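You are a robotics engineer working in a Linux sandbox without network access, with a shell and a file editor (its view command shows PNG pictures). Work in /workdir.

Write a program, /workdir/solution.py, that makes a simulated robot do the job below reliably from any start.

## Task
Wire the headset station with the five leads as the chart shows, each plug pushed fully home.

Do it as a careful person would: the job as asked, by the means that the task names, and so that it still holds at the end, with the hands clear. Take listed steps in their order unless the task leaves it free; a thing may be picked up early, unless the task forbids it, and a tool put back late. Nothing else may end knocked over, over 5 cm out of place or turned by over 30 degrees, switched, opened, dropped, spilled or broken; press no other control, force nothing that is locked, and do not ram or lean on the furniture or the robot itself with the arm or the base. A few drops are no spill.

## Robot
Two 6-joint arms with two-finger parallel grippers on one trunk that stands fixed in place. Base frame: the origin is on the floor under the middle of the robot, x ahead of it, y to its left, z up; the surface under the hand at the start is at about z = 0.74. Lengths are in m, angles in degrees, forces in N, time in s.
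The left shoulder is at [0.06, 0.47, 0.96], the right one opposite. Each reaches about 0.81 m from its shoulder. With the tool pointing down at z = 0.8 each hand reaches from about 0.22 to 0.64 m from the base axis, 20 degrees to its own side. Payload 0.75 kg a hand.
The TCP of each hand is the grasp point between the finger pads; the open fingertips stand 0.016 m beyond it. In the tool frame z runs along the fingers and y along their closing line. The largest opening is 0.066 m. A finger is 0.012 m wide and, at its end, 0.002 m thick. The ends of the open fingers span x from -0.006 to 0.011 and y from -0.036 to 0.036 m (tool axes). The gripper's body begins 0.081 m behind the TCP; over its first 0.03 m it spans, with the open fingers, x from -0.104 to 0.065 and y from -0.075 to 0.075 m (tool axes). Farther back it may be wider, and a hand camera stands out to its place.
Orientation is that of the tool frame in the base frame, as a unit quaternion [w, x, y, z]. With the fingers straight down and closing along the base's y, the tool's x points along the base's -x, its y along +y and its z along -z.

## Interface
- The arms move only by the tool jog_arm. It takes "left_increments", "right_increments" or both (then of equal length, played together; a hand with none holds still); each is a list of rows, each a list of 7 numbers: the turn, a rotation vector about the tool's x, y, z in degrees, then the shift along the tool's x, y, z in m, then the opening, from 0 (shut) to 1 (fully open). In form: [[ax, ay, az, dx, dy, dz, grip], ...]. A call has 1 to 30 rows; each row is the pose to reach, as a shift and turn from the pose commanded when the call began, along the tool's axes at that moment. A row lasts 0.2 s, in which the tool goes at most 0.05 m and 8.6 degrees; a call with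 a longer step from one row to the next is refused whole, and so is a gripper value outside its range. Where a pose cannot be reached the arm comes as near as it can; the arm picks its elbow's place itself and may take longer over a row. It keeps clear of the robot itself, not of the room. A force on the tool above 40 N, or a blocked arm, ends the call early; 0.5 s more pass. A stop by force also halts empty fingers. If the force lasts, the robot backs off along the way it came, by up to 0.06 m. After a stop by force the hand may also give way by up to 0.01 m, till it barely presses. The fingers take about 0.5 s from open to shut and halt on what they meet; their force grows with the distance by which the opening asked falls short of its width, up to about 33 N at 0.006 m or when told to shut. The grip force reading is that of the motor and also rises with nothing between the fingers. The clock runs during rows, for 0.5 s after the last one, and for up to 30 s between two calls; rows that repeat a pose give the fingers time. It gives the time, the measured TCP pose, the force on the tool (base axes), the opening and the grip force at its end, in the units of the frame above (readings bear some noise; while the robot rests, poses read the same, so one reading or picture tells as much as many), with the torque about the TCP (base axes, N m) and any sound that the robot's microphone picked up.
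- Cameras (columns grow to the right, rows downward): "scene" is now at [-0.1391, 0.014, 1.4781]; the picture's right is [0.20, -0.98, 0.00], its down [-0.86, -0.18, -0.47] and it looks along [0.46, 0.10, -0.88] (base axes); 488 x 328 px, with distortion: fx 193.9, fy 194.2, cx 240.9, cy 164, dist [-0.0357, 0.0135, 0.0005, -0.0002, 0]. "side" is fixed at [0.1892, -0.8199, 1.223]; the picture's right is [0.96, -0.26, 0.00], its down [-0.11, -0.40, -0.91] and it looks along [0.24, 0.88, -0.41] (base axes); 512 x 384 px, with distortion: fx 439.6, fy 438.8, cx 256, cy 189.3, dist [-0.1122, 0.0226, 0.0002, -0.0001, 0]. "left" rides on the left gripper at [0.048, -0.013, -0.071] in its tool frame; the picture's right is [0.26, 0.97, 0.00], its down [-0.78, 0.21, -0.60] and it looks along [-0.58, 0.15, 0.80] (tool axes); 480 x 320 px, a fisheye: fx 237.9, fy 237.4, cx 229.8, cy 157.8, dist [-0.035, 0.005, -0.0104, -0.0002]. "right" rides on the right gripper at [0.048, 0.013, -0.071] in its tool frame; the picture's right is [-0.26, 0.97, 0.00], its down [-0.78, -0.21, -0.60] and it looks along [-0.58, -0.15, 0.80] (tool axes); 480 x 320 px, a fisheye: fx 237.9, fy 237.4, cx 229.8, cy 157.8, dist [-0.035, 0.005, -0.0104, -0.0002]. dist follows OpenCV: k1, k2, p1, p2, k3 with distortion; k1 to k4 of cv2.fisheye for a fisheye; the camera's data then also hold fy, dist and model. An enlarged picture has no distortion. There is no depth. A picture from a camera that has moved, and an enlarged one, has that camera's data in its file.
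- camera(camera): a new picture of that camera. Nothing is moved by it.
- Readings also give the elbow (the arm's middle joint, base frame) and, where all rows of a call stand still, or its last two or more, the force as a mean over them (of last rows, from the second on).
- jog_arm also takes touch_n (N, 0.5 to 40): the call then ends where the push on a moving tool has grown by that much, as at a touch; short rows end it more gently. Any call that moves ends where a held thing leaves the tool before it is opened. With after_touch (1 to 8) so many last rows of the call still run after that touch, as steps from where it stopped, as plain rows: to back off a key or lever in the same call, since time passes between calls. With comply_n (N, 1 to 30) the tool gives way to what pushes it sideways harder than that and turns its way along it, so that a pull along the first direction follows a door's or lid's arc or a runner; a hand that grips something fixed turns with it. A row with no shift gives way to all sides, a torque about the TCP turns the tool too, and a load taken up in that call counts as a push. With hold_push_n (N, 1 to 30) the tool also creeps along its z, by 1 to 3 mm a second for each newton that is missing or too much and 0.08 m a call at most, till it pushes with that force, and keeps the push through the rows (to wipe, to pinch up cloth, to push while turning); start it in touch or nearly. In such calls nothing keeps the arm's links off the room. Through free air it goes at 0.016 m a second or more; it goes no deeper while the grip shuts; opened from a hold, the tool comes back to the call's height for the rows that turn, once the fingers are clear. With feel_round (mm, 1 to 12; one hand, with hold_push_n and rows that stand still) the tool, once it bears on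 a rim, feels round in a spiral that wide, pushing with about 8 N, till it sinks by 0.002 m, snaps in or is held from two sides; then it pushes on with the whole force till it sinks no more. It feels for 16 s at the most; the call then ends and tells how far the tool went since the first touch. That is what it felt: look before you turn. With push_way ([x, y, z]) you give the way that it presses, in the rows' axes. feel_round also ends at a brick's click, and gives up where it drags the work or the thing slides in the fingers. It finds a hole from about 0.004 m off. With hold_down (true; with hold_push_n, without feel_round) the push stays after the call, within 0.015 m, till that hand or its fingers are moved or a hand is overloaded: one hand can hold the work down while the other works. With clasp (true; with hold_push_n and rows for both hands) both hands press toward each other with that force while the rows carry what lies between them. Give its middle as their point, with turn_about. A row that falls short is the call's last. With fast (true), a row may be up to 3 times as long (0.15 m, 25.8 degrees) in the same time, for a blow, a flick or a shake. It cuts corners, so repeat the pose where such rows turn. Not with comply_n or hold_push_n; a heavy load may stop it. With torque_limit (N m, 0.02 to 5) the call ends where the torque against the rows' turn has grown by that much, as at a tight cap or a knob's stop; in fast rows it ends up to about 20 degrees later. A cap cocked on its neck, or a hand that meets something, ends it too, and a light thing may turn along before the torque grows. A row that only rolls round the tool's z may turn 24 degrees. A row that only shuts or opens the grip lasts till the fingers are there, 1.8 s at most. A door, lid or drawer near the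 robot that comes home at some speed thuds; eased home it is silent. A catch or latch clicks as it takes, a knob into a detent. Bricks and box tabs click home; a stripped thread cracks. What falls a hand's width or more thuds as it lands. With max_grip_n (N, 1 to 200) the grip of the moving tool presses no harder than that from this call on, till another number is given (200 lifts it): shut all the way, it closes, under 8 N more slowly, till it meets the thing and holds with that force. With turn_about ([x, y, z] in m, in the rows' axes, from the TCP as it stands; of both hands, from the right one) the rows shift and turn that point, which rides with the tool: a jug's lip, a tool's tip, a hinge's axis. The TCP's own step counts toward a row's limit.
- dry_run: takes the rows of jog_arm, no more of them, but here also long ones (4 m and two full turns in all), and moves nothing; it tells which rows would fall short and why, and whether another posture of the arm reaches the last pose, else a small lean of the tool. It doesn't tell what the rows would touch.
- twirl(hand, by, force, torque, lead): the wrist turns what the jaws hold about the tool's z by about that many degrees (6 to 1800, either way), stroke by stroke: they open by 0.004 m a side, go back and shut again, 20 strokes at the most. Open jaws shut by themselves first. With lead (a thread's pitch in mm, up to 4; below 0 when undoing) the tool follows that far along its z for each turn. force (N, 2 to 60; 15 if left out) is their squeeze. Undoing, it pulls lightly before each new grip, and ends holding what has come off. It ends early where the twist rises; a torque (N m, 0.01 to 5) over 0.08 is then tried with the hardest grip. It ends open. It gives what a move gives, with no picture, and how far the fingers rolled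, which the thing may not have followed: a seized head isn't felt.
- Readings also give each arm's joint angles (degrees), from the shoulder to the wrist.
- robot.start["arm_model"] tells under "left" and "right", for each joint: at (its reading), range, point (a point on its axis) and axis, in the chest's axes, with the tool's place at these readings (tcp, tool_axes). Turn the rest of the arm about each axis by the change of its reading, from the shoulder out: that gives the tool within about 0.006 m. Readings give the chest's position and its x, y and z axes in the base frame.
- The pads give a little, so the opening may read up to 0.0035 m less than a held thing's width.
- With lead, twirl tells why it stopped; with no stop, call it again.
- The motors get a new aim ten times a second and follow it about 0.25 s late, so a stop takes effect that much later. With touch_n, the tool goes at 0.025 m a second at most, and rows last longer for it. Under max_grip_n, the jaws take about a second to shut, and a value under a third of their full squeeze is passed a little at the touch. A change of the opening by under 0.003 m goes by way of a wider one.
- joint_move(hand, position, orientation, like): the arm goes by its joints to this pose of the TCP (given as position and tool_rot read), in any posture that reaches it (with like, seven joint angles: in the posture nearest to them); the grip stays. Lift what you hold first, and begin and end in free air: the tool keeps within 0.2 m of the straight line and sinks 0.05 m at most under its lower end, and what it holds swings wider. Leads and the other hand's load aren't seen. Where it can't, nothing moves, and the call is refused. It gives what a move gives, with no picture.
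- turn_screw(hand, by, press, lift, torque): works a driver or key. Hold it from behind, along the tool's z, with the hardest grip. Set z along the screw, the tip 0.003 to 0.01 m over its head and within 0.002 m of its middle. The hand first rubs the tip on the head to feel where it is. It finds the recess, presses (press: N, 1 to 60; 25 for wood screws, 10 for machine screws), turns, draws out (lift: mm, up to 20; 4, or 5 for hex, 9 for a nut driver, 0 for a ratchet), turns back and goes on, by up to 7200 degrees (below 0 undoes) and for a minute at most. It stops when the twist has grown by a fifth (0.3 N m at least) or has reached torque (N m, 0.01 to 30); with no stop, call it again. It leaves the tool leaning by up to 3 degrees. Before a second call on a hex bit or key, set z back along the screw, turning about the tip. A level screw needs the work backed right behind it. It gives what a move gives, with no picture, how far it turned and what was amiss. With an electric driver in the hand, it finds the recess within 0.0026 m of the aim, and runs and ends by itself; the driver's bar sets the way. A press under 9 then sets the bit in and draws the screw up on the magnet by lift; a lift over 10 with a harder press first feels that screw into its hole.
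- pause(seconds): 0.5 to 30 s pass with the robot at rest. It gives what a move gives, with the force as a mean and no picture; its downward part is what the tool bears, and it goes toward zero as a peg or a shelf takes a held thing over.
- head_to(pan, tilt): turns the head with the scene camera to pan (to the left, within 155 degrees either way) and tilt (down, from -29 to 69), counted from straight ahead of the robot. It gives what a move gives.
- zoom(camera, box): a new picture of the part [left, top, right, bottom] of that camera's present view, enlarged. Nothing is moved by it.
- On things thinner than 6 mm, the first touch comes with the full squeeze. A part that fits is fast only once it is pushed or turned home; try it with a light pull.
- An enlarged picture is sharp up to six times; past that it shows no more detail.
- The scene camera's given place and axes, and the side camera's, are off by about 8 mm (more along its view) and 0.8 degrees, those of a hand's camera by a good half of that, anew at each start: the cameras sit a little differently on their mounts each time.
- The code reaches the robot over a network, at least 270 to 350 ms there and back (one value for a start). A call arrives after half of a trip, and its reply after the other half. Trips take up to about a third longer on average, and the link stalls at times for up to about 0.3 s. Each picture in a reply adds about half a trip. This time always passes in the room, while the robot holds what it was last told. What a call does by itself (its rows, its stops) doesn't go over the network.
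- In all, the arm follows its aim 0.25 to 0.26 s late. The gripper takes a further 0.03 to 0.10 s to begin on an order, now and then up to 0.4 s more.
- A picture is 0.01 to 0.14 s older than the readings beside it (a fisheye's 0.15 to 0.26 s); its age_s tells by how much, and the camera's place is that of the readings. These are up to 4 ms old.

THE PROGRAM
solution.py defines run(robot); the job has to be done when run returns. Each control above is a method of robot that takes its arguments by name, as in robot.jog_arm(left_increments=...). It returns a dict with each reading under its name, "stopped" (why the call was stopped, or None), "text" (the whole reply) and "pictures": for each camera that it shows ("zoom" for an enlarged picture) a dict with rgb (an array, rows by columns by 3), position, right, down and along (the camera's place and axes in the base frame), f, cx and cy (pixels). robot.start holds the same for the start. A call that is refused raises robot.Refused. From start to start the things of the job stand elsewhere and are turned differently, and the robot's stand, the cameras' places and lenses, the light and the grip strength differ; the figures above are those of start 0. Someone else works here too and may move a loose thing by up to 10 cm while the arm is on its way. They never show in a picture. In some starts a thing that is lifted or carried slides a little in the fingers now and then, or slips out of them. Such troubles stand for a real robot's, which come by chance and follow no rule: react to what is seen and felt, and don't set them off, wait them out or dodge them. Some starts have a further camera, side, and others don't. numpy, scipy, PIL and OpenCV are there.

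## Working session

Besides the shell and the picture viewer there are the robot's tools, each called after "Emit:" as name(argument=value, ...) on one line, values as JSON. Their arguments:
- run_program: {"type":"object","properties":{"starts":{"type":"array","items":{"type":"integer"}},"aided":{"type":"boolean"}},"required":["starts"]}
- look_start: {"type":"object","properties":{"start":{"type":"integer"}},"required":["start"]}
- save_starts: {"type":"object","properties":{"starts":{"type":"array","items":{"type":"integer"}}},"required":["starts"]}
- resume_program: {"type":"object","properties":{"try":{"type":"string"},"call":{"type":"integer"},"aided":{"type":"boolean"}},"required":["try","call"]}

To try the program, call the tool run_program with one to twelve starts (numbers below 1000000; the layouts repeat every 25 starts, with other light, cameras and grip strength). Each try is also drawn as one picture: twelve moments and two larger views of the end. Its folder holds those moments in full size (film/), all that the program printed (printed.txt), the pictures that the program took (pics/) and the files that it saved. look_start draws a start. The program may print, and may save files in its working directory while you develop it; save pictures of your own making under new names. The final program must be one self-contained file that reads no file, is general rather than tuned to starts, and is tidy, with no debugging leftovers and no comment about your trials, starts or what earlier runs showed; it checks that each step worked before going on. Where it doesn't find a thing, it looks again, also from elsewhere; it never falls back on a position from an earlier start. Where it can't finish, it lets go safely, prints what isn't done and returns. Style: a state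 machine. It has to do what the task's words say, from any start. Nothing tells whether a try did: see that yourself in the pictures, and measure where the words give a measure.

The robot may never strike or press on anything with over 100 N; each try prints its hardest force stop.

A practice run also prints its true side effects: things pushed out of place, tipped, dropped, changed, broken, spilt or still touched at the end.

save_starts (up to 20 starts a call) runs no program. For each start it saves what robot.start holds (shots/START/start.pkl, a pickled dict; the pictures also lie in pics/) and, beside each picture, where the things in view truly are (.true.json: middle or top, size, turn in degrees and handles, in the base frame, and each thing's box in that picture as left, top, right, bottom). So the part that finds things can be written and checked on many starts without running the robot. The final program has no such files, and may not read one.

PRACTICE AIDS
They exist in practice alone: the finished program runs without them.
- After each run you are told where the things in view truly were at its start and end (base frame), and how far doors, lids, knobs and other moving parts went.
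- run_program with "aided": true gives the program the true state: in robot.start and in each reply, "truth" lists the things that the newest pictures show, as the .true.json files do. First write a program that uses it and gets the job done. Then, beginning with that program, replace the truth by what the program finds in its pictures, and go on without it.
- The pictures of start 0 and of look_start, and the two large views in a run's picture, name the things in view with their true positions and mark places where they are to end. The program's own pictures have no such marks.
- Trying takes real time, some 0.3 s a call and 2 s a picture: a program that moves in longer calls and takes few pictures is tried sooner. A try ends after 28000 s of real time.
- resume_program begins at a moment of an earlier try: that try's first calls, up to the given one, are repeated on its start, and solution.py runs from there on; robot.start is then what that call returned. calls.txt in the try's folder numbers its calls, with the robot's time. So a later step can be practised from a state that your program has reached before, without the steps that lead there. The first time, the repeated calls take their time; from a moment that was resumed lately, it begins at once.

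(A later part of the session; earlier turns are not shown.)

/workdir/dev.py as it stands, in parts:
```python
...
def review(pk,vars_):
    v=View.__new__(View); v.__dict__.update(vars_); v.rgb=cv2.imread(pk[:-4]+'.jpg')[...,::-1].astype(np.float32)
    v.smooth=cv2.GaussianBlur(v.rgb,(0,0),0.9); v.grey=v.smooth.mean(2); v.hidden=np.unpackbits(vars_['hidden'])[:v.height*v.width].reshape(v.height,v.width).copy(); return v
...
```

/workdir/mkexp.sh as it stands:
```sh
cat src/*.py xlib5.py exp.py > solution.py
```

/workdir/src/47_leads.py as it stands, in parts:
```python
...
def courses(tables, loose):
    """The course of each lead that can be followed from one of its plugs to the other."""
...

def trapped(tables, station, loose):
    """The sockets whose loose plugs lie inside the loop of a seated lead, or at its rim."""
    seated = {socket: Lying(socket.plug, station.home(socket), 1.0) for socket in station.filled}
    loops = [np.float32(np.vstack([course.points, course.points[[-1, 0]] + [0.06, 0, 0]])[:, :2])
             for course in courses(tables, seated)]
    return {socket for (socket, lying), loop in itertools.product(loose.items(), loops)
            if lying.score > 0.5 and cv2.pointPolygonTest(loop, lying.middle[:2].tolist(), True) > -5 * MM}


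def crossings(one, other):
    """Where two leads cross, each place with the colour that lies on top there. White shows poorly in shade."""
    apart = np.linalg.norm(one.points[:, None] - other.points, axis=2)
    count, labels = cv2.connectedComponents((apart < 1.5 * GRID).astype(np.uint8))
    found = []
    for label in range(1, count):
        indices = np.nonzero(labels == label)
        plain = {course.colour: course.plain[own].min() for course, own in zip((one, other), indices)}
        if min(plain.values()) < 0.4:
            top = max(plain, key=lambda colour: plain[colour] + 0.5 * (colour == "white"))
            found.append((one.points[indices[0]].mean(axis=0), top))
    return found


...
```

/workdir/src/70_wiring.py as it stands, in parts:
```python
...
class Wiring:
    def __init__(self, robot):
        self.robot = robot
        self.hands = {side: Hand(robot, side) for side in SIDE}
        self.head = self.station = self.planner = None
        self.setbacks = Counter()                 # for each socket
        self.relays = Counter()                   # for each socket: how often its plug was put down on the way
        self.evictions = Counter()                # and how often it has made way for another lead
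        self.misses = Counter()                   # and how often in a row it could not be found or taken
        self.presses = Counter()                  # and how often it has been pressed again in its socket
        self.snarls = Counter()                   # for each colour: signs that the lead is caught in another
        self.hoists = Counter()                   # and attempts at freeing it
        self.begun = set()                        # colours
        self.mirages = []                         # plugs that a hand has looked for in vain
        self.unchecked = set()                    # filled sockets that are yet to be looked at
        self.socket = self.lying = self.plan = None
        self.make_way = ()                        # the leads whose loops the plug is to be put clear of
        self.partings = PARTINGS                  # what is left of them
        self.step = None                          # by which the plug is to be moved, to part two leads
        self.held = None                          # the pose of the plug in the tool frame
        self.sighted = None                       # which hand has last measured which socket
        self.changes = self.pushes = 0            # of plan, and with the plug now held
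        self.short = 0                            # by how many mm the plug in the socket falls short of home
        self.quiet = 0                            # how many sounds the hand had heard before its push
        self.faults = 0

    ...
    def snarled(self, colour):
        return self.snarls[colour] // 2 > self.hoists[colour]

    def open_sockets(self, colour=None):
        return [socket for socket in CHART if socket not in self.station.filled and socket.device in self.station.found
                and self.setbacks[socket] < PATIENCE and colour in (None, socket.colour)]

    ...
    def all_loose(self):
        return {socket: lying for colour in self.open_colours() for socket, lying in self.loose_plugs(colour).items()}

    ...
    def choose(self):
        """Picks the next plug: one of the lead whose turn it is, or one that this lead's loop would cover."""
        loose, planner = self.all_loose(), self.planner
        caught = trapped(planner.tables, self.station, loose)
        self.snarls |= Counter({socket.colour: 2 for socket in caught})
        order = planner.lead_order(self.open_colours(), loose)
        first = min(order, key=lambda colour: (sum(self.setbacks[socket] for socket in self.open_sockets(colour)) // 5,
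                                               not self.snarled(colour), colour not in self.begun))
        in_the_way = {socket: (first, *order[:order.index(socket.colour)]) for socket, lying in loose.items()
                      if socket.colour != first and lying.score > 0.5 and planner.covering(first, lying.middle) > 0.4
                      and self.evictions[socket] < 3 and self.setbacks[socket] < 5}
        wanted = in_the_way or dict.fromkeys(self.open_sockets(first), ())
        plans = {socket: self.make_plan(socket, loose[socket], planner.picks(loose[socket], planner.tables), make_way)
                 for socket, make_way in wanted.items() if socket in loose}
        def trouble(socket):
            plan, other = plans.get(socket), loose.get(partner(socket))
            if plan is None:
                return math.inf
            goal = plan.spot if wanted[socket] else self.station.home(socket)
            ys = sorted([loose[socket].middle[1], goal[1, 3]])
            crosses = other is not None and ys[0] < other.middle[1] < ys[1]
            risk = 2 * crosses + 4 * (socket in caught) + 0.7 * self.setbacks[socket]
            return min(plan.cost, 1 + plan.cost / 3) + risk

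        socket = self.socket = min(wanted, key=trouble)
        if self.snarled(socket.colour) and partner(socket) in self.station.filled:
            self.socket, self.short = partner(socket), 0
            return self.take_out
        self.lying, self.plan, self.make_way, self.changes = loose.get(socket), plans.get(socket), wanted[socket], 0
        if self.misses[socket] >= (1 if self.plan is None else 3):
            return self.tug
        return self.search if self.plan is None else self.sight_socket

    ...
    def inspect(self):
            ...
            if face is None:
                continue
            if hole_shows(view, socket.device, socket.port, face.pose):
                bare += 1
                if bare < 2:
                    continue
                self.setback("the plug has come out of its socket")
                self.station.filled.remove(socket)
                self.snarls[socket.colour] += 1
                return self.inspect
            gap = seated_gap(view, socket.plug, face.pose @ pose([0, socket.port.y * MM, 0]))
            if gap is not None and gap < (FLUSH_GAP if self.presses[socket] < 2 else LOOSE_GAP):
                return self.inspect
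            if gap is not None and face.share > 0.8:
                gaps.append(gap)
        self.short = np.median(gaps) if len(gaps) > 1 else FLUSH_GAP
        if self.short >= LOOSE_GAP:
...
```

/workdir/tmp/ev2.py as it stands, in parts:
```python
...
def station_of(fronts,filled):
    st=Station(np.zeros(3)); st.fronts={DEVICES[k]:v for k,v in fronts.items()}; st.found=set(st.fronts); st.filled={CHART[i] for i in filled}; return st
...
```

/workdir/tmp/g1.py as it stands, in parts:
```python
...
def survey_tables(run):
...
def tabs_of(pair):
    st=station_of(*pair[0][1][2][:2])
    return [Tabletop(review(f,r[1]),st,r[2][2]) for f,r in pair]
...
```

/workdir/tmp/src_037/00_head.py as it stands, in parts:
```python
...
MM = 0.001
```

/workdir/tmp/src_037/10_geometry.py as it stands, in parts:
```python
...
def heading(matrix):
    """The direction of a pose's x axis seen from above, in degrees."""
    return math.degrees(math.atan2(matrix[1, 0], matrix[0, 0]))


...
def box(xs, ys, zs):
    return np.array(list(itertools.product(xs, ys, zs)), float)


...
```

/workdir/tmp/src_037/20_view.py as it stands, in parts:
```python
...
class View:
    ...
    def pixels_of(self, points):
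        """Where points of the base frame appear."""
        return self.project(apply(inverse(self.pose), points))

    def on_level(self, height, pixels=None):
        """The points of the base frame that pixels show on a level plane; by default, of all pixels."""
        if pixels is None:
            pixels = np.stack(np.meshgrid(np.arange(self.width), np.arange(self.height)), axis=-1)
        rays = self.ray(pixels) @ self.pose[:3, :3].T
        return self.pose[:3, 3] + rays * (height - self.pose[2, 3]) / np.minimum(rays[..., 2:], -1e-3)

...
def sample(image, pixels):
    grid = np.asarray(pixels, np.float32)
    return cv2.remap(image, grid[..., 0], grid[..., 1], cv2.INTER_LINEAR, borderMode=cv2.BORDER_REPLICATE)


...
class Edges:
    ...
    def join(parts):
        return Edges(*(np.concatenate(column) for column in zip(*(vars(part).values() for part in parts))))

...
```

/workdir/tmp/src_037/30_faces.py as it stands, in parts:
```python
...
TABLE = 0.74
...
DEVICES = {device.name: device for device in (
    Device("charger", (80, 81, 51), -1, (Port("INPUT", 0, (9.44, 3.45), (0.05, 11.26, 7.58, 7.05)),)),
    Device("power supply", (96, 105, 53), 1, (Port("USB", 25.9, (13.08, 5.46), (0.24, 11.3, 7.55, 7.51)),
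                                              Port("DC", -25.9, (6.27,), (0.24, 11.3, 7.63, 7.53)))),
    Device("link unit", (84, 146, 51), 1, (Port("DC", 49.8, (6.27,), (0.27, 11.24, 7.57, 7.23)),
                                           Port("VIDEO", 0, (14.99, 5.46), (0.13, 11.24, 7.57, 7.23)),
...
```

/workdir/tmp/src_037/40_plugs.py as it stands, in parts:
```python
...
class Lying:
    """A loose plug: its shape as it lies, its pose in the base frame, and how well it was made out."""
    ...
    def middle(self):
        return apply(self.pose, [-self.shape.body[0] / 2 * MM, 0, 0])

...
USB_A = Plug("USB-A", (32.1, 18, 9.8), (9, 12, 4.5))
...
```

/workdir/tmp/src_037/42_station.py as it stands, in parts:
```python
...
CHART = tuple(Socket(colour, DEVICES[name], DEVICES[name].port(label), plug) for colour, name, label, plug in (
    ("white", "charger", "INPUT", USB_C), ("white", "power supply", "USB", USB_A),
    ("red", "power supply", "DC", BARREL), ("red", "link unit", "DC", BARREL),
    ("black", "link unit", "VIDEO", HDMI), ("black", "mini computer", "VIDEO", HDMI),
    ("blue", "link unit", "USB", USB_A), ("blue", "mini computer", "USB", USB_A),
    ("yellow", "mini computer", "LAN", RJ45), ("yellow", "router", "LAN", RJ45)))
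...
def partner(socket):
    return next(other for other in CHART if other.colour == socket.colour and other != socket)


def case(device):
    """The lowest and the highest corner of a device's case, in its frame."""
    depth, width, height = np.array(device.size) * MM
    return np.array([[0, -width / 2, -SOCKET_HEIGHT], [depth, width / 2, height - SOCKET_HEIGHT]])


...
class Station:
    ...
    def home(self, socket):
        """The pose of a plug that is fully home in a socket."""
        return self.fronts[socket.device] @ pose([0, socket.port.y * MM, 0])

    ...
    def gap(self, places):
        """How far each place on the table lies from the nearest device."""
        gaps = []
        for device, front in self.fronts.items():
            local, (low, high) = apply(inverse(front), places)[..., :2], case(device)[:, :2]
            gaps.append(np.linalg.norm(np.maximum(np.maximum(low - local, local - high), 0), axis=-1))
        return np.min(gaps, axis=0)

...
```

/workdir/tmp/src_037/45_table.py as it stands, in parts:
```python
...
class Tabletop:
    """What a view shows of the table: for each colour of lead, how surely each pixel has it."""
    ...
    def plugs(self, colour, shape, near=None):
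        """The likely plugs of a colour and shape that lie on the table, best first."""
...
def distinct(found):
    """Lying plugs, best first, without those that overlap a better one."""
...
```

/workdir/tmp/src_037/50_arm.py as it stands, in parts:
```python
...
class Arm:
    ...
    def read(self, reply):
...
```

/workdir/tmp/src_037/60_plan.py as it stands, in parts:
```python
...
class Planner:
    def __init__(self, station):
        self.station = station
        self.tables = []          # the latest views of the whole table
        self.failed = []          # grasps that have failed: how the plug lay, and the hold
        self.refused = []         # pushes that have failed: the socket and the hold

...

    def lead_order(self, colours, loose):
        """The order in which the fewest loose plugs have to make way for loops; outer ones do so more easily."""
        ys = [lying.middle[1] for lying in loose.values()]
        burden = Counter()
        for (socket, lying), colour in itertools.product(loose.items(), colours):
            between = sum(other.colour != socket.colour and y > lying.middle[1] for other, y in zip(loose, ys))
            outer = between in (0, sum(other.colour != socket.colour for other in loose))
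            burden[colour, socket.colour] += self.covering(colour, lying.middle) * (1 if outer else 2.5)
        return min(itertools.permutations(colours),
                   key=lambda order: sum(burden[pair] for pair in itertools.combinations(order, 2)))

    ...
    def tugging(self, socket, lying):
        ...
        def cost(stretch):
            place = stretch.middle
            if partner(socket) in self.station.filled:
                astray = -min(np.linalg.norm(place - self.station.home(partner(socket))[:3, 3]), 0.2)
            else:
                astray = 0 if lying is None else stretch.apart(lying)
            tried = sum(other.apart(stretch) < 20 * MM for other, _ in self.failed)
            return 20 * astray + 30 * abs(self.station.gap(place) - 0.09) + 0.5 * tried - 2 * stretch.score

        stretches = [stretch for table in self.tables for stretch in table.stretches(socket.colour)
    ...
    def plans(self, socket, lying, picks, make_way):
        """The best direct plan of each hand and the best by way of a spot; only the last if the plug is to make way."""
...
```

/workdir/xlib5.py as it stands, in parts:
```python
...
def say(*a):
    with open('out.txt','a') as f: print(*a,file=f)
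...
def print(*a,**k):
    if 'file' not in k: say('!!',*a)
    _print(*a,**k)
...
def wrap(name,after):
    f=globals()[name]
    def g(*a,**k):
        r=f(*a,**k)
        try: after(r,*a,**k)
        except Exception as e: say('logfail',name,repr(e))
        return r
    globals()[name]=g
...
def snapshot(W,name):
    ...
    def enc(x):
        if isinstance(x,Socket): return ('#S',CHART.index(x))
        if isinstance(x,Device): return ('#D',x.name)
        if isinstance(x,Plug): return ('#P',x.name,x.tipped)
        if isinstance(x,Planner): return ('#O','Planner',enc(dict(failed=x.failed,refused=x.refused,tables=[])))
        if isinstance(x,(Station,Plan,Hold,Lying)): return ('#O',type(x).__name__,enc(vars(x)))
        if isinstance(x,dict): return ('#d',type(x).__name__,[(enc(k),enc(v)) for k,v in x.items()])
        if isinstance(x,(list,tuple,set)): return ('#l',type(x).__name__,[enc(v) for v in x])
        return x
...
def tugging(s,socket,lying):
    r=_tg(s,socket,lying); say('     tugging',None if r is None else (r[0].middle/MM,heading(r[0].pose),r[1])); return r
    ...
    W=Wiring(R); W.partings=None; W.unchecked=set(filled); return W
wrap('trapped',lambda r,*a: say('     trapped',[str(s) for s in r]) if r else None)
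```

View /workdir/runs/038_start201/film.png

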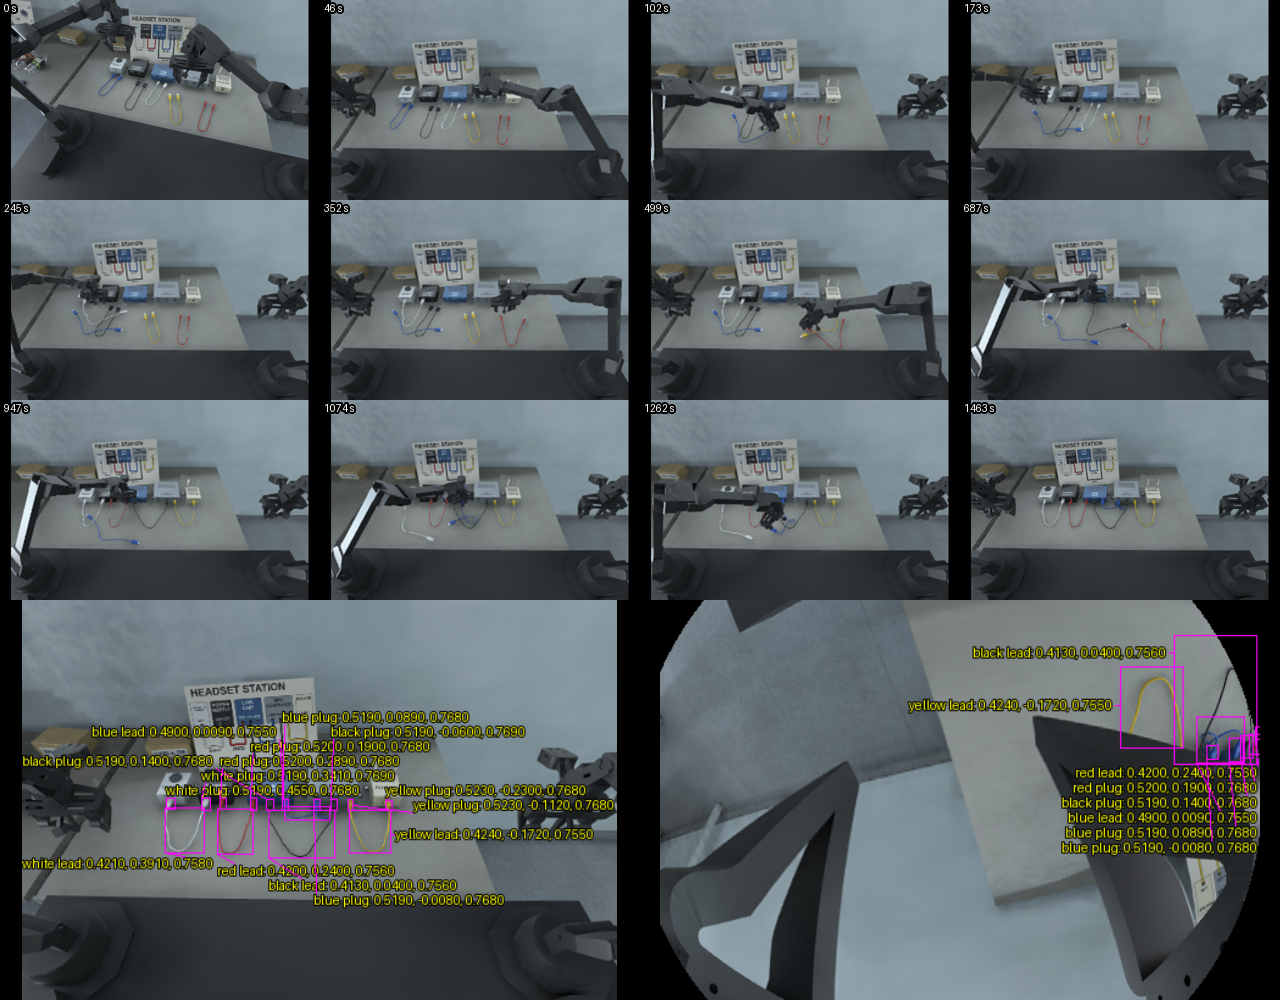

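```bash
cd /workdir; export OMP_NUM_THREADS=1 OPENBLAS_NUM_THREADS=1; grep "loose" runs/038_start201/out.txt | head -3; cat tmp/g1.py; cat > tmp/t1.py <<'E'
import sys; sys.path.insert(0,'/workdir/tmp')
from g1 import *
S=survey_tables('038_start201'); pair=S[0]; st=station_of(*pair[0][1][2][:2]); tabs=tabs_of(pair)
P=Planner(st); P.tables=tabs
for l in distinct([l for t in tabs for l in t.plugs('blue',USB_A)])[:2]:
    picks=P.picks(l,tabs); print(l.middle,heading(l.pose),l.score,len(picks),min(picks.items(),key=lambda kv:kv[1],default=None))
    for s in CHART[6:8]: print('  ',s,[(round(p.cost,2),p.hold,None if p.spot is None else p.spot[:2,3]) for p in P.plans(s,l,picks,())])
print(P.tugging(CHART[6],distinct([l for t in tabs for l in t.plugs('blue',USB_A)])[0]))
E
python3 tmp/t1.py; python3 tmp/top2.py 038_start201 0 8 -0.2 0.6
```

```text
     loose blue USB-A(411 404 48 0.79)
     loose white USB-A(280 261 -108 0.68)
     loose blue USB-A(375 146 126 0.95)
import sys; sys.path.insert(0,'/workdir'); sys.path.insert(0,'/workdir/tmp')
from dev import *
from ev2 import station_of
def survey_tables(run):
    out=[]
    for f in sorted(glob.glob(f'/workdir/runs/{run}/v/*_s_survey.pkl')):
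        recs=[r for r in loads(f) if r[0]=='table']
        if len(recs)==2:
            n=int(os.path.basename(f)[:3]); f0=os.path.dirname(f)+'/%03d_s_survey.pkl'%(n-1)
            out.append([(f0,recs[0]),(f,recs[1])])
        else:
            if out and len(out[-1])==1: out[-1].append((f,recs[0]))
            else: out.append([(f,recs[0])])
    return out
def tabs_of(pair):
    st=station_of(*pair[0][1][2][:2])
    return [Tabletop(review(f,r[1]),st,r[2][2]) for f,r in pair]
if __name__=='__main__':
    S=survey_tables(sys.argv[1]); rows=[]
    for k in map(int,sys.argv[2:]):
        T=tabs_of(S[k]); row=[]
        for t in T:
            row+= [bgr(t.view,1.0), cv2.cvtColor((t.tint('white').clip(0,2.5)*100).astype(np.uint8),cv2.COLOR_GRAY2BGR)]
            g=t.view.grey[t.seen]; print(k,np.percentile(g,[5,50,90,99,99.9]), t.view.smooth[t.seen].max(0))
        rows.append(np.hstack(row))
    cv2.imwrite('/workdir/tmp/m.png',np.vstack(rows))
[0.41 0.4  0.74] 48.00000000000001 0.7389877427490238 116 (Hold(side='left', tilt=27, back=0.55), np.float64(0.0322562326477219))
   blue lead, link unit USB [(np.float64(0.03), Hold(side='left', tilt=27, back=0.55), None), (np.float64(0.51), Hold(side='left', tilt=18, back=0.55), array([0.47, 0.07]))]
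   blue lead, mini computer USB [(np.float64(0.61), Hold(side='left', tilt=36, back=0.55), None), (np.float64(1.29), Hold(side='left', tilt=27, back=0.55), array([ 0.33, -0.11]))]
(Lying(shape=Plug(name='stretch of a lead', body=(20, 4.4, 4.4), tip=(2, 4, 4), round=True, tipped=False), pose=array([[ 0.72, -0.69,  0.  ,  0.38],
       [ 0.69,  0.72,  0.  ,  0.37],
       [ 0.  ,  0.  ,  1.  ,  0.74],
       [ 0.  ,  0.  ,  0.  ,  1.  ]]), score=0.8767927289009094), Hold(side='left', tilt=24, back=0.55))
```

```bash
cd /workdir; export OMP_NUM_THREADS=1 OPENBLAS_NUM_THREADS=1; python3 tmp/top2.py 037_start201 0 12 -0.2 0.6; python3 tmp/trap1.py '03[2-6]_*' 2>&1 | tail -30
```

```text
036_start1017 64 call 241 black relay in blue d -198 beyond True touch 0.59 
036_start1017 75 call 290 black direct in blue d 34 beyond True touch 1.00 
036_start1029 107 call 429 blue direct in black d -7 beyond False touch 0.91 
036_start1029 114 call 458 blue direct in black d -144 beyond True touch 1.00 
036_start1074 121 call 467 blue direct in black d -170 beyond True touch 1.00 
036_start1074 136 call 551 blue direct in black d 32 beyond False touch 0.98 
036_start111 46 call 180 black relay in red d -47 beyond True touch 0.72 
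036_start111 75 call 299 blue direct in red d -25 beyond True touch 1.00 
036_start111 86 call 342 white relay in yellow d 25 beyond False touch 0.76 POP
036_start111 183 call 649 blue direct in black d 63 beyond False touch 0.99 
036_start111 190 call 675 blue direct in black d 27 beyond False touch 0.98 
036_start111 195 call 687 blue direct in black d 23 beyond False touch 0.99 
036_start112 64 call 238 black relay in blue d -145 beyond True touch 0.61 
036_start112 75 call 286 black direct in blue d 42 beyond False touch 1.00 
036_start114 66 call 242 black direct in blue d -139 beyond True touch 0.67 
036_start119 64 call 240 black relay in blue d -173 beyond True touch 0.70 
210 picks 12 runs
```

View /workdir/tmp/m.png

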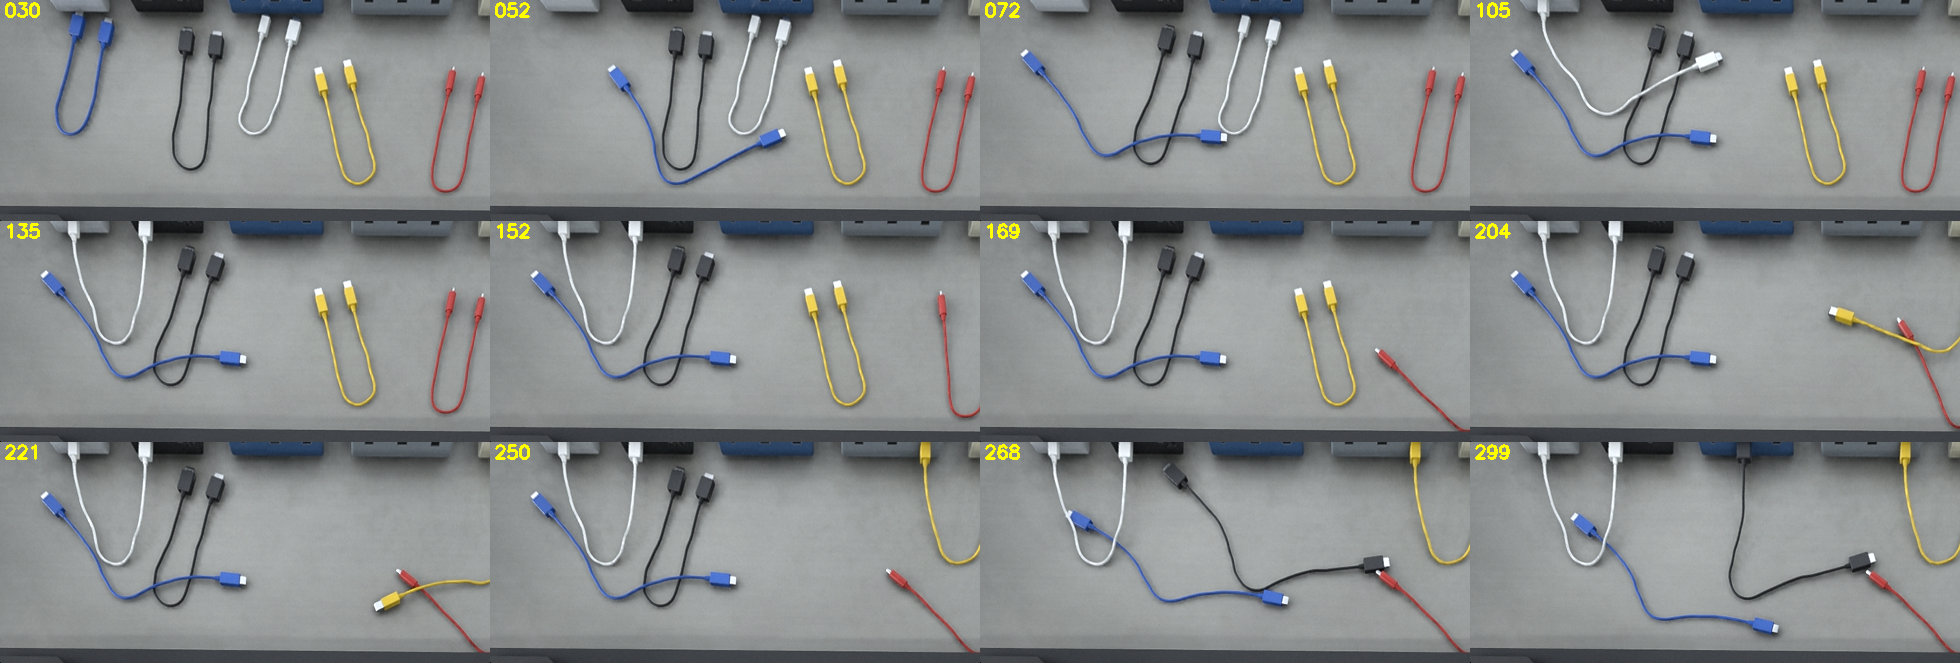

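```bash
cd /workdir; python3 - <<'E'
def rep(a,b,n=1):
    global s
    assert s.count(a)==n,(a,s.count(a))
    s=s.replace(a,b)
p='src/47_leads.py'; s=open(p).read()
a=s.index('def trapped('); b=s.index('def crossings(')
s=s[:a]+'''def loops(tables, station):
    """For each seated lead that can be followed, the outline of what it encloses with the devices."""
    seated = {socket: Lying(socket.plug, station.home(socket), 1.0) for socket in station.filled}
    return {course.colour: np.float32(np.vstack([course.points, course.points[[-1, 0]] + [0.06, 0, 0]])[:, :2])
            for course in courses(tables, seated)}


'''+s[b:]
open(p,'w').write(s)
p='src/42_station.py'; s=open(p).read()
rep('''def case(device):''','''def joined_by(colour):
    return {socket.device for socket in CHART if socket.colour == colour}


def case(device):''')
open(p,'w').write(s)
p='src/60_plan.py'; s=open(p).read()
rep('''        self.failed = []  ''','''        self.loops = {}           # the seated leads in them
        self.failed = []  ''')
rep('''    def lead_order(self''','''    def enclosed(self, colour, place):
        """Whether a place lies within a seated loop. Leads between the same two devices may interlace at no harm."""
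        return any(cv2.pointPolygonTest(loop, place[:2].tolist(), True) > -5 * MM
                   for other, loop in self.loops.items() if joined_by(other) != joined_by(colour))

    def lead_order(self''')
rep('''            return 20 * astray + 30 * abs(self.station.gap(place) - 0.09) + 0.5 * tried - 2 * stretch.score
''','''            risk = 0.5 * tried + 3 * self.enclosed(socket.colour, place)
            return 20 * astray + 30 * abs(self.station.gap(place) - 0.09) + risk - 2 * stretch.score
''')
open(p,'w').write(s)
p='src/70_wiring.py'; s=open(p).read()
rep('''        self.snarls = Counter()                   # for each colour: signs that the lead is caught in another
        self.hoists = Counter()                   # and attempts at freeing it
''','''        self.losses = Counter()                   # for each colour: how often a plug has been pulled out
        self.hoists = Counter()                   # and how often the lead was to be hoisted free
        self.trapped = set()                      # sockets whose plugs lie within the loop of another lead
''')
rep('''        return self.snarls[colour] // 2 > self.hoists[colour]
''','''        """Whether a lead seems to be caught in another."""
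        trapped = any(socket.colour == colour for socket in self.trapped)
        return max(self.losses[colour] // 2, trapped) > self.hoists[colour]
''')
rep('''        caught = trapped(planner.tables, self.station, loose)
        self.snarls |= Counter({socket.colour: 2 for socket in caught})
''','''        planner.loops = loops(planner.tables, self.station)
        self.trapped = {socket for socket, lying in loose.items()
                        if lying.score > 0.5 and planner.enclosed(socket.colour, lying.middle)}
''')
rep('4 * (socket in caught)','4 * (socket in self.trapped)')
rep('''        if self.snarled(socket.colour) and partner(socket) in self.station.filled:
            self.socket, self.short = partner(socket), 0
            return self.take_out
''','')
rep('''        if self.misses[socket] >= (1 if self.plan is None else 3):
            return self.tug
''','''        if self.misses[socket] >= (1 if self.plan is None else 3) or socket in self.trapped and self.setbacks[socket] < 3:
            return self.tug
        if self.snarled(socket.colour) and partner(socket) in self.station.filled:
            self.socket, self.short = partner(socket), 0
            return self.take_out
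''')
rep('self.snarls[socket.colour] += 1','self.losses[socket.colour] += 1')
rep('''        if self.misses[socket] >= (1 if self.plan is None else 3) or socket in self.trapped and self.setbacks[socket] < 3:
''','''        elusive = self.misses[socket] >= (1 if self.plan is None else 3)
        if elusive or socket in self.trapped and self.setbacks[socket] < 3:
''')
open(p,'w').write(s)
p='xlib5.py'; s=open(p).read()
rep("wrap('trapped',lambda r,*a: say('     trapped',[str(s) for s in r]) if r else None)\n","""_choose=Wiring.choose
def choose(W):
    r=_choose(W)
    if W.trapped: say('     trapped',[str(s) for s in W.trapped])
    return r
Wiring.choose=choose
""")
rep("dict(failed=x.failed,refused=x.refused,tables=[])","dict(failed=x.failed,refused=x.refused,tables=[],loops={})")
open(p,'w').write(s)
E
grep -n snarls src/*.py; awk 'length>120{print FILENAME": "FNR}' src/*.py; sh mkexp.sh
```

```text
(no output)
```

Emit:
resume_program(try="037_start201", call=362, aided=true)

```text
start 201: the program ran to its end; ended at 1550 s after 251 calls; force stops 0; side effects: none; picture: runs/039_start201/film.png
truly, at the start (base frame, m): white lead middle [0.409, 0.162, 0.743]; white plug middle [0.511, 0.161, 0.744], turned -104.0 degrees; white plug middle [0.503, 0.114, 0.745], turned -104.0 degrees; red lead middle [0.32, -0.145, 0.743]; red plug middle [0.425, -0.141, 0.746], turned -101.0 degrees; red plug middle [0.416, -0.188, 0.746], turned -101.0 degrees; black lead middle [0.364, 0.276, 0.743]; black plug middle [0.483, 0.286, 0.745], turned -97.0 degrees; black plug middle [0.477, 0.239, 0.745], turned -97.0 degrees; blue lead middle [0.403, 0.463, 0.743]; blue plug middle [0.508, 0.463, 0.745], turned -103.0 degrees; blue plug middle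 [0.498, 0.417, 0.745], turned -103.0 degrees; yellow lead middle [0.327, 0.018, 0.743]; yellow plug middle [0.42, 0.068, 0.746], turned -75.0 degrees; yellow plug middle [0.432, 0.021, 0.746], turned -75.0 degrees
truly, at the end (base frame, m): white lead middle [0.421, 0.397, 0.756]; white plug middle [0.52, 0.454, 0.768], turned -88.0 degrees; white plug middle [0.519, 0.341, 0.769], turned -90.0 degrees; red lead middle [0.42, 0.241, 0.756]; red plug middle [0.52, 0.289, 0.768], turned -90.0 degrees; red plug middle [0.52, 0.19, 0.768], turned -90.0 degrees; black lead middle [0.413, 0.041, 0.755]; black plug middle [0.519, 0.14, 0.768], turned -89.0 degrees; black plug middle [0.519, -0.06, 0.768], turned -91.0 degrees; blue lead middle [0.42, 0.04, 0.755]; blue plug middle [0.519, 0.09, 0.769], turned -90.0 degrees; blue plug middle [0.519, -0.008, 0.769], turned -89.0 degrees; yellow lead middle [0.424, -0.172, 0.755]; yellow plug middle [0.523, -0.112, 0.768], turned -90.0 degrees; yellow plug middle [0.523, -0.23, 0.768], turned -90.0 degrees
blue lead, link unit USB: the plug is to be drawn out by its lead
blue lead, mini computer USB: no such plug where it seemed to lie
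blue lead, mini computer USB: the plug is to be drawn out by its lead
blue lead, link unit USB: the plug has come out of its socket
blue lead, mini computer USB: no such plug where it seemed to lie
blue lead, mini computer USB: the plug is to be drawn out by its lead
blue lead, link unit USB: the plug has come out of its socket
```

```bash
cd /workdir; export OMP_NUM_THREADS=1 OPENBLAS_NUM_THREADS=1; grep -v "face\|gaps\|mount\|order\| tip \| gap \|inspect\|held" runs/039_start201/out.txt | cut -c1-190 | sed -n 1,110p; python3 tmp/top2.py 039_start201 0 12 -0.2 0.6
```

```text
[0 t964 r0] calibrate 
[8 t983 r9] find_devices 
[21 t1014 r24] survey 
[24 t1018 r27] choose 
     loose blue USB-A(409 404 48 0.76)
     trapped ['blue lead, link unit USB']
[24 t1018 r28] tug 
!! blue lead, link unit USB: the plug is to be drawn out by its lead
     stretches 11 (316 327 20 0.94) (306 323 20 0.94) (340 337 28 0.94) (327 331 20 0.93) (292 317 20 0.93) (373 361 44 0.92)
     stretches 0 
     tugging (array([372.8, 361.5, 743. ]), 44.0, Hold(side='left', tilt=24, back=0.55))
       move 25 l err [ 1.  -0.6  1. ] [0.2 0.1 0.1] F [-1.3  0.1 -0.3] w 50.0
     stretches 8 (351 341 28 1.00) (361 347 36 1.00) (381 364 44 1.00) (369 354 36 1.00) (389 371 44 0.90) (342 337 28 0.63)
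       move 27 l err [ 1.7 -2.   1. ] [ 0.3  0.2 -0.2] F [-0.6  0.3  0.4] w 50.0
     stretches 8 (349 340 28 1.00) (359 346 36 1.00) (377 360 44 1.00) (384 367 44 1.00) (367 352 36 1.00) (392 374 44 0.88)
       move 29 l err [-1.4  0.6 -2. ] [-0.2 -0.   0.4] F [-1.3  2.  -2.4] w 18.1
       move 30 l err [0.2 0.  6.1] [ 0.1 -0.2 -0.2] F [-9.8  1.5 17.8] w 15.8
       move 32 l err [-0.6 -1.1 -1.1] [-0.1  0.   0.2] F [ 2.7 -2.3 -3.9] w 2.7
       move 34 l err [-1.2 -0.5 -1.6] [-0.1 -0.1  0.3] F [ 2.  -3.4 -4.4] w 11.8
[34 t1046 r45] survey 
[37 t1051 r48] choose 
     loose blue USB-A(370 350 36 0.97)
[37 t1051 r49] sight_socket blue lead, link unit USB Hold(side='left', tilt=12, back=0.75) cost 0.35 spot None lying [382.7 359.  744.9] 36
[39 t1058 r52] sight_plug 
     lying 16 OK USB-A 0.97 [390.8 356.5 742.7   0.    0.   35.1] true blue plug d[ 4.7  4.3 -2.3] yaw -1 tilt 90 | USB-A:0.99>0.97
[41 t1064 r55] grasp blue lead, link unit USB Hold(side='left', tilt=12, back=0.75) cost -0.11 spot None lying [390.8 356.5 742.7] 35
       move 42 l err [-1.4 -1.4  1.1] [ 0.2 -0.1  0.4] F [-1.4  0.4  0.4] w 43.7
     lying 17 OK USB-A 0.97 [391.9 361.3 744.    0.    0.   35.7] true blue plug d[ 5.8  8.9 -1. ] yaw -0 tilt 90 | USB-A:0.99>0.97
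       move 44 l err [-1.7  0.2 -1. ] [-0.3  0.1  0.4] F [-3.3  0.9 -1.1] w 27.7
       move 45 l err [ 2.2 -1.5  1.1] [ 0.1 -0.   0.2] F [ 2.1 -1.1  1.8] w 27.7
[46 t1076 r60] lift 
[47 t1079 r63] carry 
       move 48 l err [-1.   1.   0.2] [-0.2  0.2  0.3] F [-6.3  5.5 -0.2] w 17.0
[48 t1085 r67] align 
[52 t1090 r73] push 
   >> 56 jog_arm None ['heard: snap']
[60 t1109 r85] survey 
[63 t1114 r88] choose 
     loose blue USB-A(517 94 -6 0.32)
[63 t1114 r89] sight_socket blue lead, mini computer USB Hold(side='left', tilt=39, back=0.55) cost 1.38 spot None lying [533.3  92.7 744.9] -6
[65 t1122 r92] sight_plug 
     lying 23 NO USB-A 0.32 [533.3  92.7 744.9   0.    0.   -6. ] true blue plug d[ -1.7   4.4 -23.1] yaw -6 tilt 89 | 
!! blue lead, mini computer USB: no such plug where it seemed to lie
[67 t1127 r94] survey 
[70 t1132 r97] choose 
     loose blue 
[70 t1132 r98] tug 
!! blue lead, mini computer USB: the plug is to be drawn out by its lead
     stretches 24 (479 104 -20 0.96) (469 108 -28 0.95) (340 178 44 0.94) (311 149 52 0.94) (457 116 -36 0.94) (283 118 44 0.93)
     stretches 24 (481 104 -20 0.96) (285 120 44 0.94) (312 151 52 0.94) (467 109 -28 0.94) (323 163 44 0.93) (293 128 44 0.93)
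     tugging (array([405.8, 184.7, 743. ]), -52.0, Hold(side='left', tilt=9, back=0.55))
       move 71 l err [0.1 1.  1.7] [-0.1 -0.1 -0.1] F [ 0.5  0.2 -0.9] w 50.0
     stretches 23 (330 155 44 1.00) (337 163 44 1.00) (345 171 44 1.00) (354 178 44 1.00) (362 185 36 1.00) (505 63 -20 1.00)
       move 73 l err [ 0.  -0.4 -1.1] [-0.2  0.1  0.4] F [ 4.7 -4.3 -3. ] w 50.0
     stretches 14 (357 182 36 1.00) (365 188 36 1.00) (414 177 -60 1.00) (419 168 -60 1.00) (425 157 -60 1.00) (439 126 -60 1.00)
       move 75 l err [-0.8 -2.3  0.2] [ 0.  -0.1  0.3] F [-0.6  0.9 -1.9] w 18.1
       move 76 l err [ 0.8 -1.7  4.6] [ 0.2 -0.3 -0.1] F [-6.1  4.3  1.2] w 18.1
   >> 78 jog_arm None ['heard: pop']
       move 78 l err [-0.3 -1.7  0.6] [ 0.1 -0.4 -0.1] F [ 1.7 -1.9 -2.1] w 2.3
       move 80 l err [ 2.3 -0.9  1.6] [ 0.  -0.4 -0.1] F [ 2.6 -2.3 -0.3] w 11.3
[80 t1158 r115] survey 
!! blue lead, link unit USB: the plug has come out of its socket
[101 t1201 r139] survey 
[104 t1206 r141] choose 
     loose blue USB-A(463 113 -48 0.95)
[104 t1206 r142] sight_socket blue lead, link unit USB Hold(side='left', tilt=18, back=0.55) cost 0.55 spot None lying [473.4 101.2 744.9] -48
[106 t1213 r145] sight_plug 
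     lying 41 OK USB-A 0.93 [487.6  97.8 741.5   4.6  13.6 -37.3] true blue plug d[ 8.2  0.3 -3.5] yaw -2 tilt 74 | USB-A:0.99>0.93
[108 t1219 r148] grasp blue lead, link unit USB Hold(side='left', tilt=21, back=0.55) cost -0.50 spot None lying [487.6  97.8 741.5] -38
       move 109 l err [ 1.1 -0.4  0.1] [-0.  -0.2 -0.1] F [ 6.6 -6.2 -2. ] w 43.9
     lying 42 OK USB-A 0.94 [487.7 101.3 742.    4.6  13.9 -36.7] true blue plug d[ 8.3  3.6 -3. ] yaw -1 tilt 74 | USB-A:0.93>0.94
       move 111 l err [-2.2 -0.2 -1. ] [-0.   0.2  0.2] F [-6.6  5.8 -1.9] w 27.7
       move 112 l err [-1.7  0.1 -0.4] [-0.1  0.1  0. ] F [ 0.7 -0.2 -1.9] w 27.7
[113 t1231 r155] lift 
[114 t1234 r159] carry 
       move 115 l err [0.3 1.  0.6] [-0.3  0.  -0.2] F [-5.5  5.8 -1.8] w 17.0
[115 t1238 r164] align 
[119 t1245 r170] push 
   >> 123 jog_arm None ['heard: snap']
[127 t1263 r181] survey 
[130 t1268 r184] choose 
     loose blue USB-A(519 94 -12 0.33)
[130 t1268 r185] sight_socket blue lead, mini computer USB Hold(side='left', tilt=42, back=0.55) cost 1.71 spot None lying [534.4  90.4 744.9] -12
[132 t1276 r188] sight_plug 
     lying 48 NO USB-A 0.33 [534.4  90.4 744.9   0.    0.  -12. ] true blue plug d[ -0.3   3.7 -24.1] yaw -12 tilt 87 | 
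!! blue lead, mini computer USB: no such plug where it seemed to lie
[134 t1281 r190] survey 
[137 t1286 r193] choose 
     loose blue 
[137 t1286 r194] tug 
!! blue lead, mini computer USB: the plug is to be drawn out by its lead
     stretches 26 (483 105 -20 0.96) (305 145 52 0.96) (293 130 52 0.96) (472 110 -28 0.95) (287 123 52 0.95) (462 116 -36 0.94)
     stretches 24 (483 105 -20 0.98) (284 118 52 0.96) (472 110 -28 0.96) (459 118 -36 0.95) (295 132 52 0.95) (312 153 52 0.95)
     tugging (array([427.4, 152.2, 743. ]), -59.99999999999999, Hold(side='left', tilt=15, back=0.55))
       move 138 l err [2.1 0.1 0.6] [-0.1 -0.1 -0. ] F [ 4.7 -2.7 -1.6] w 50.0
     stretches 17 (415 172 -60 1.00) (419 162 -60 1.00) (436 126 -60 1.00) (506 63 -12 1.00) (494 67 -28 0.98) (456 96 -44 0.98)
       move 140 l err [1.9 0.4 1.2] [-0.2 -0.2 -0.1] F [ 1.3  0.1 -1.2] w 50.0
     stretches 13 (406 183 -52 1.00) (412 175 -60 1.00) (417 166 -60 1.00) (422 157 -60 1.00) (436 127 -60 1.00) (428 147 -60 0.93)
       move 142 l err [ 0.8  0.2 -0.4] [-0.3 -0.1 -0.1] F [-3.8  3.5 -0.8] w 17.8
       move 143 l err [ 2.1 -0.3  3.1] [-0.2 -0.3 -0.1] F [-0.6  1.5  2.1] w 17.8
   >> 145 jog_arm None ['heard: pop']
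       move 145 l err [ 0.1 -0.3  0.2] [-0.2 -0.1 -0.2] F [-2.2  1.2 -2.5] w 1.9
       move 147 l err [-0.4  0.9  0.3] [-0.1 -0.   0.2] F [ 0.   0.8 -2.2] w 10.7
[147 t1312 r212] survey 
!! blue lead, link unit USB: the plug has come out of its socket
[170 t1357 r237] survey 
[173 t1362 r240] choose 
     loose blue USB-A(465 115 -54 0.91) USB-A(267 103 -120 0.33)
[173 t1362 r242] sight_socket blue lead, mini computer USB Hold(side='left', tilt=39, back=0.55) cost 0.61 spot None lying [259.   88.8 744.9] -120
[173 t1362 r242] sight_plug 
```

View /workdir/tmp/m.png

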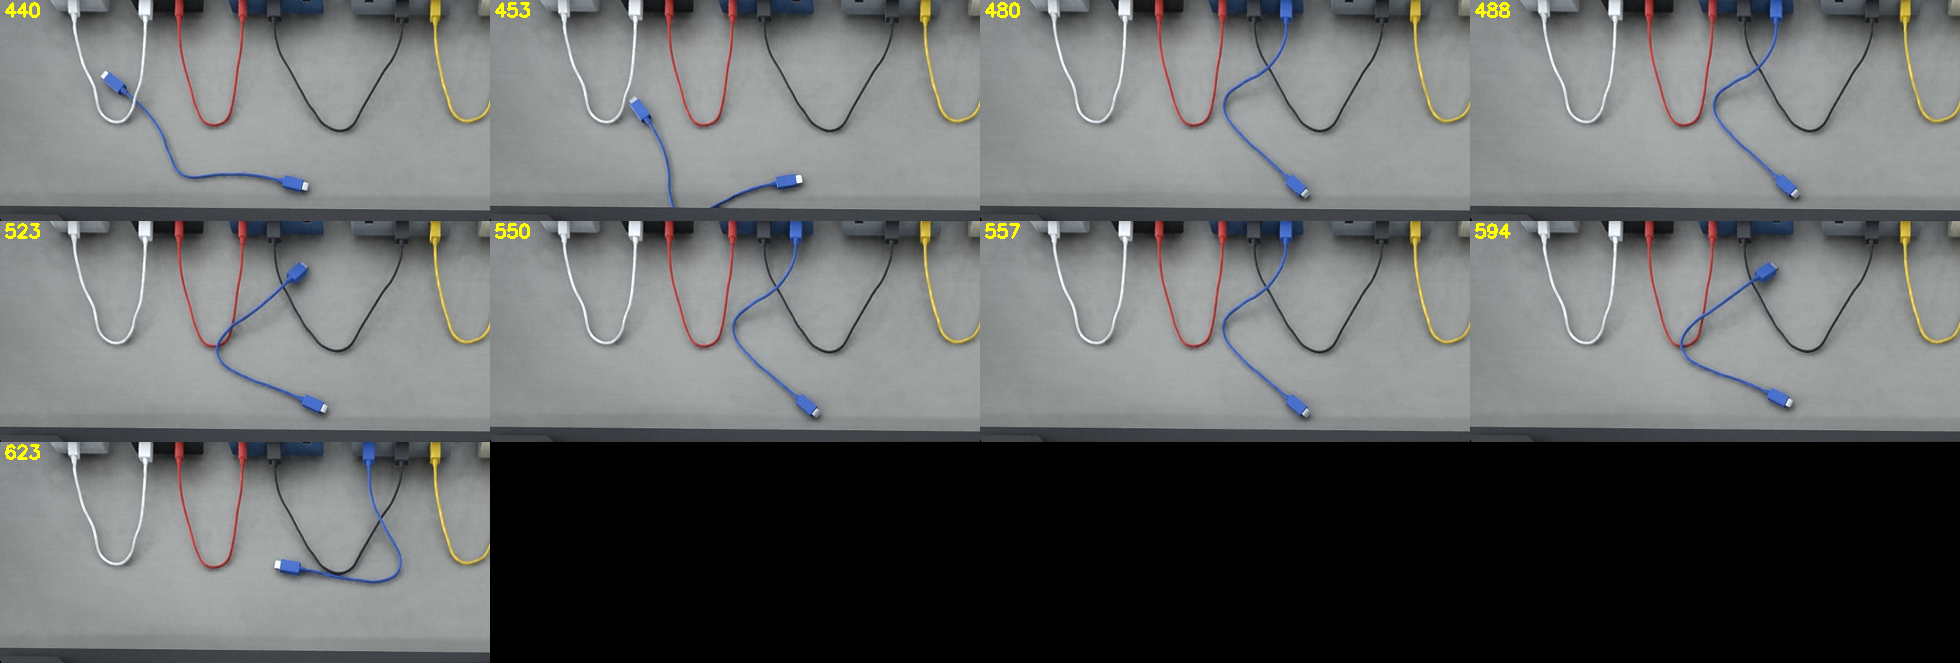

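```bash
cd /workdir; export OMP_NUM_THREADS=1 OPENBLAS_NUM_THREADS=1; cat > tmp/t2.py <<'E'
import sys; sys.path.insert(0,'/workdir/tmp')
from g1 import *
# where does the platform's edge show, per run
for run in sorted(glob.glob('/workdir/runs/03[1-6]_*'))+sorted(glob.glob('/workdir/runs/02[6-9]_*')):
    run=run.split('/')[-1]; S=[p for p in survey_tables(run) if len(p)==2]
    if not S: continue
    out=[]
    for f,r in S[0]:
        v=review(f,r[1]); y0=v.on_level(TABLE,np.array([v.width/2,v.height/2]))[1]
        for dy in (-0.22,0,0.22):
            xs=np.arange(0.18,0.32,0.001); P=box(xs,y0+dy+np.arange(-0.04,0.04,0.004),[TABLE]).reshape(len(xs),-1,3)
            g=np.median(sample(v.grey.astype(np.float32),v.pixels_of(P)),axis=1); ref=np.median(g[-30:])
            out.append('%3.0f/%3.0f'%tuple(1000*xs[np.nonzero(g<k*ref)[0].max()] if (g<k*ref).any() else 0 for k in (0.6,0.85)))
    print(run,' '.join(out))
E
python3 tmp/t2.py
```

```text
031_start27 213/220 214/216 215/217 210/229 212/231 213/220
031_start36 217/234 216/233 215/219 219/238 218/237 217/236
031_start49 215/286 217/236 218/220 210/232 212/225 214/231
031_start52 211/213 211/213 210/212 213/230 212/214 211/213
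031_start73 216/269 214/215 212/234 221/245 218/237 216/238
031_start77 219/221 221/223 223/225 214/216 216/223 218/220
031_start98 218/271 218/220 218/219 217/233 217/219 217/220
036_start1017 218/233 218/226 218/219 220/225 219/243 218/220
036_start1022 213/220 210/212 207/208 219/241 216/236 214/229
036_start1029 217/236 221/241 224/225 208/229 212/234 216/236
036_start1074 223/288 223/229 222/241 224/246 223/232 223/228
036_start111 217/219 215/217 213/215 221/223 219/221 217/219
036_start112 215/231 217/233 219/220 211/233 212/227 215/226
036_start113 212/214 213/232 214/215 211/215 211/213 212/213
036_start114 209/211 212/225 213/215 205/215 207/208 209/210
036_start115 211/212 211/232 211/213 210/213 210/212 210/212
036_start116 216/218 218/219 218/220 214/215 215/216 216/218
036_start118 215/234 217/229 219/221 210/232 212/232 214/233
036_start119 225/226 226/228 227/228 222/224 223/225 224/226
026_start16 212/214 213/215 212/215 210/224 211/213 212/214
026_start17 210/227 210/230 210/212 211/231 210/236 210/213
026_start18 213/216 215/216 216/217 211/221 212/215 213/215
026_start19 214/220 211/213 209/210 220/242 217/237 215/219
026_start20 217/233 214/228 211/213 223/244 220/240 217/236
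026_start21 217/220 219/224 220/221 214/216 215/217 217/219
026_start22 211/212 210/212 210/211 212/213 211/212 211/212
026_start23 218/241 217/224 216/218 221/245 220/242 218/242
027_start0 220/221 223/225 225/227 216/236 217/235 220/223
027_start2 214/216 216/217 217/218 212/214 213/215 214/215
027_start23 219/240 218/233 217/218 221/245 220/242 219/242
027_start24 213/285 215/235 215/217 211/235 212/233 213/237
027_start4 210/213 212/219 213/214 207/209 209/215 210/212
027_start48 223/238 221/232 218/221 227/249 225/246 224/245
027_start7 216/218 216/237 215/217 216/218 216/218 216/217
027_start73 216/269 214/221 212/235 221/245 218/237 216/236
029_start11 223/225 222/223 220/221 228/229 226/227 224/225
029_start2 214/215 215/217 216/218 212/213 213/215 214/215
029_start23 219/242 218/235 216/218 221/245 220/243 219/242
029_start24 213/285 214/235 215/217 211/234 211/231 213/235
```

```bash
cd /workdir; export OMP_NUM_THREADS=1 OPENBLAS_NUM_THREADS=1; cat > tmp/t3.py <<'E'
import sys; sys.path.insert(0,'/workdir/tmp')
from g1 import *
from multiprocessing import Pool
def one(run):
    out=Counter(); notes=[]
    S=[p for p in survey_tables(run) if len(p)==2]
    for pair in S[2::4]:
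        st=station_of(*pair[0][1][2][:2]); truth=[t for f,r in pair for t in (r[3] or []) if 'plug' in t['name']]
        if not truth: continue
        for near in (0.275,0.24):
            W=object.__new__(Wiring); W.station=st; st.found=set(DEVICES.values()); W.setbacks=Counter(); W.mirages=[]; W.planner=Planner(st)
            W.planner.tables=[Tabletop(review(f,r[1]),st,near) for f,r in pair]
            L=Wiring.all_loose(W)
            for s in W.open_sockets():
                l=L.get(s)
                if l is None: k='none'
                else:
                    d=min([np.linalg.norm((l.middle-t['centre'])[:2]) for t in truth if s.colour in t['name'] and t['centre'][2]<0.762] or [1])
                    k='ok' if d<0.025 else 'false'
                out[near,k]+=1
                if k!='ok': notes.append((run,os.path.basename(pair[0][0])[:3],near,str(s),k,None if l is None else (np.round(l.middle[:2],3).tolist(),round(l.score,2))))
    return out,notes
if __name__=='__main__':
    runs=[f.split('/')[-1] for pat in sys.argv[1].split(',') for f in sorted(glob.glob('/workdir/runs/'+pat)) if os.path.exists(f+'/out.txt')]
    T=Counter()
    with Pool(2) as p:
        for o,n in p.imap(one,runs):
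            T+=o
            for x in n: print(*x,flush=True)
    print(sorted(T.items()))
E
timeout 570 python3 tmp/t3.py '036_*,031_*,027_*' | tail -60
```

```text
(no output)
```

```bash
cd /workdir; export OMP_NUM_THREADS=1 OPENBLAS_NUM_THREADS=1; pkill -f t3.py; (timeout 560 python3 tmp/t3.py '036_*' > tmp/t3.txt 2>&1; tail -50 tmp/t3.txt)
```

```text
[((0.24, 'ok'), 313), ((0.275, 'ok'), 313)]
```

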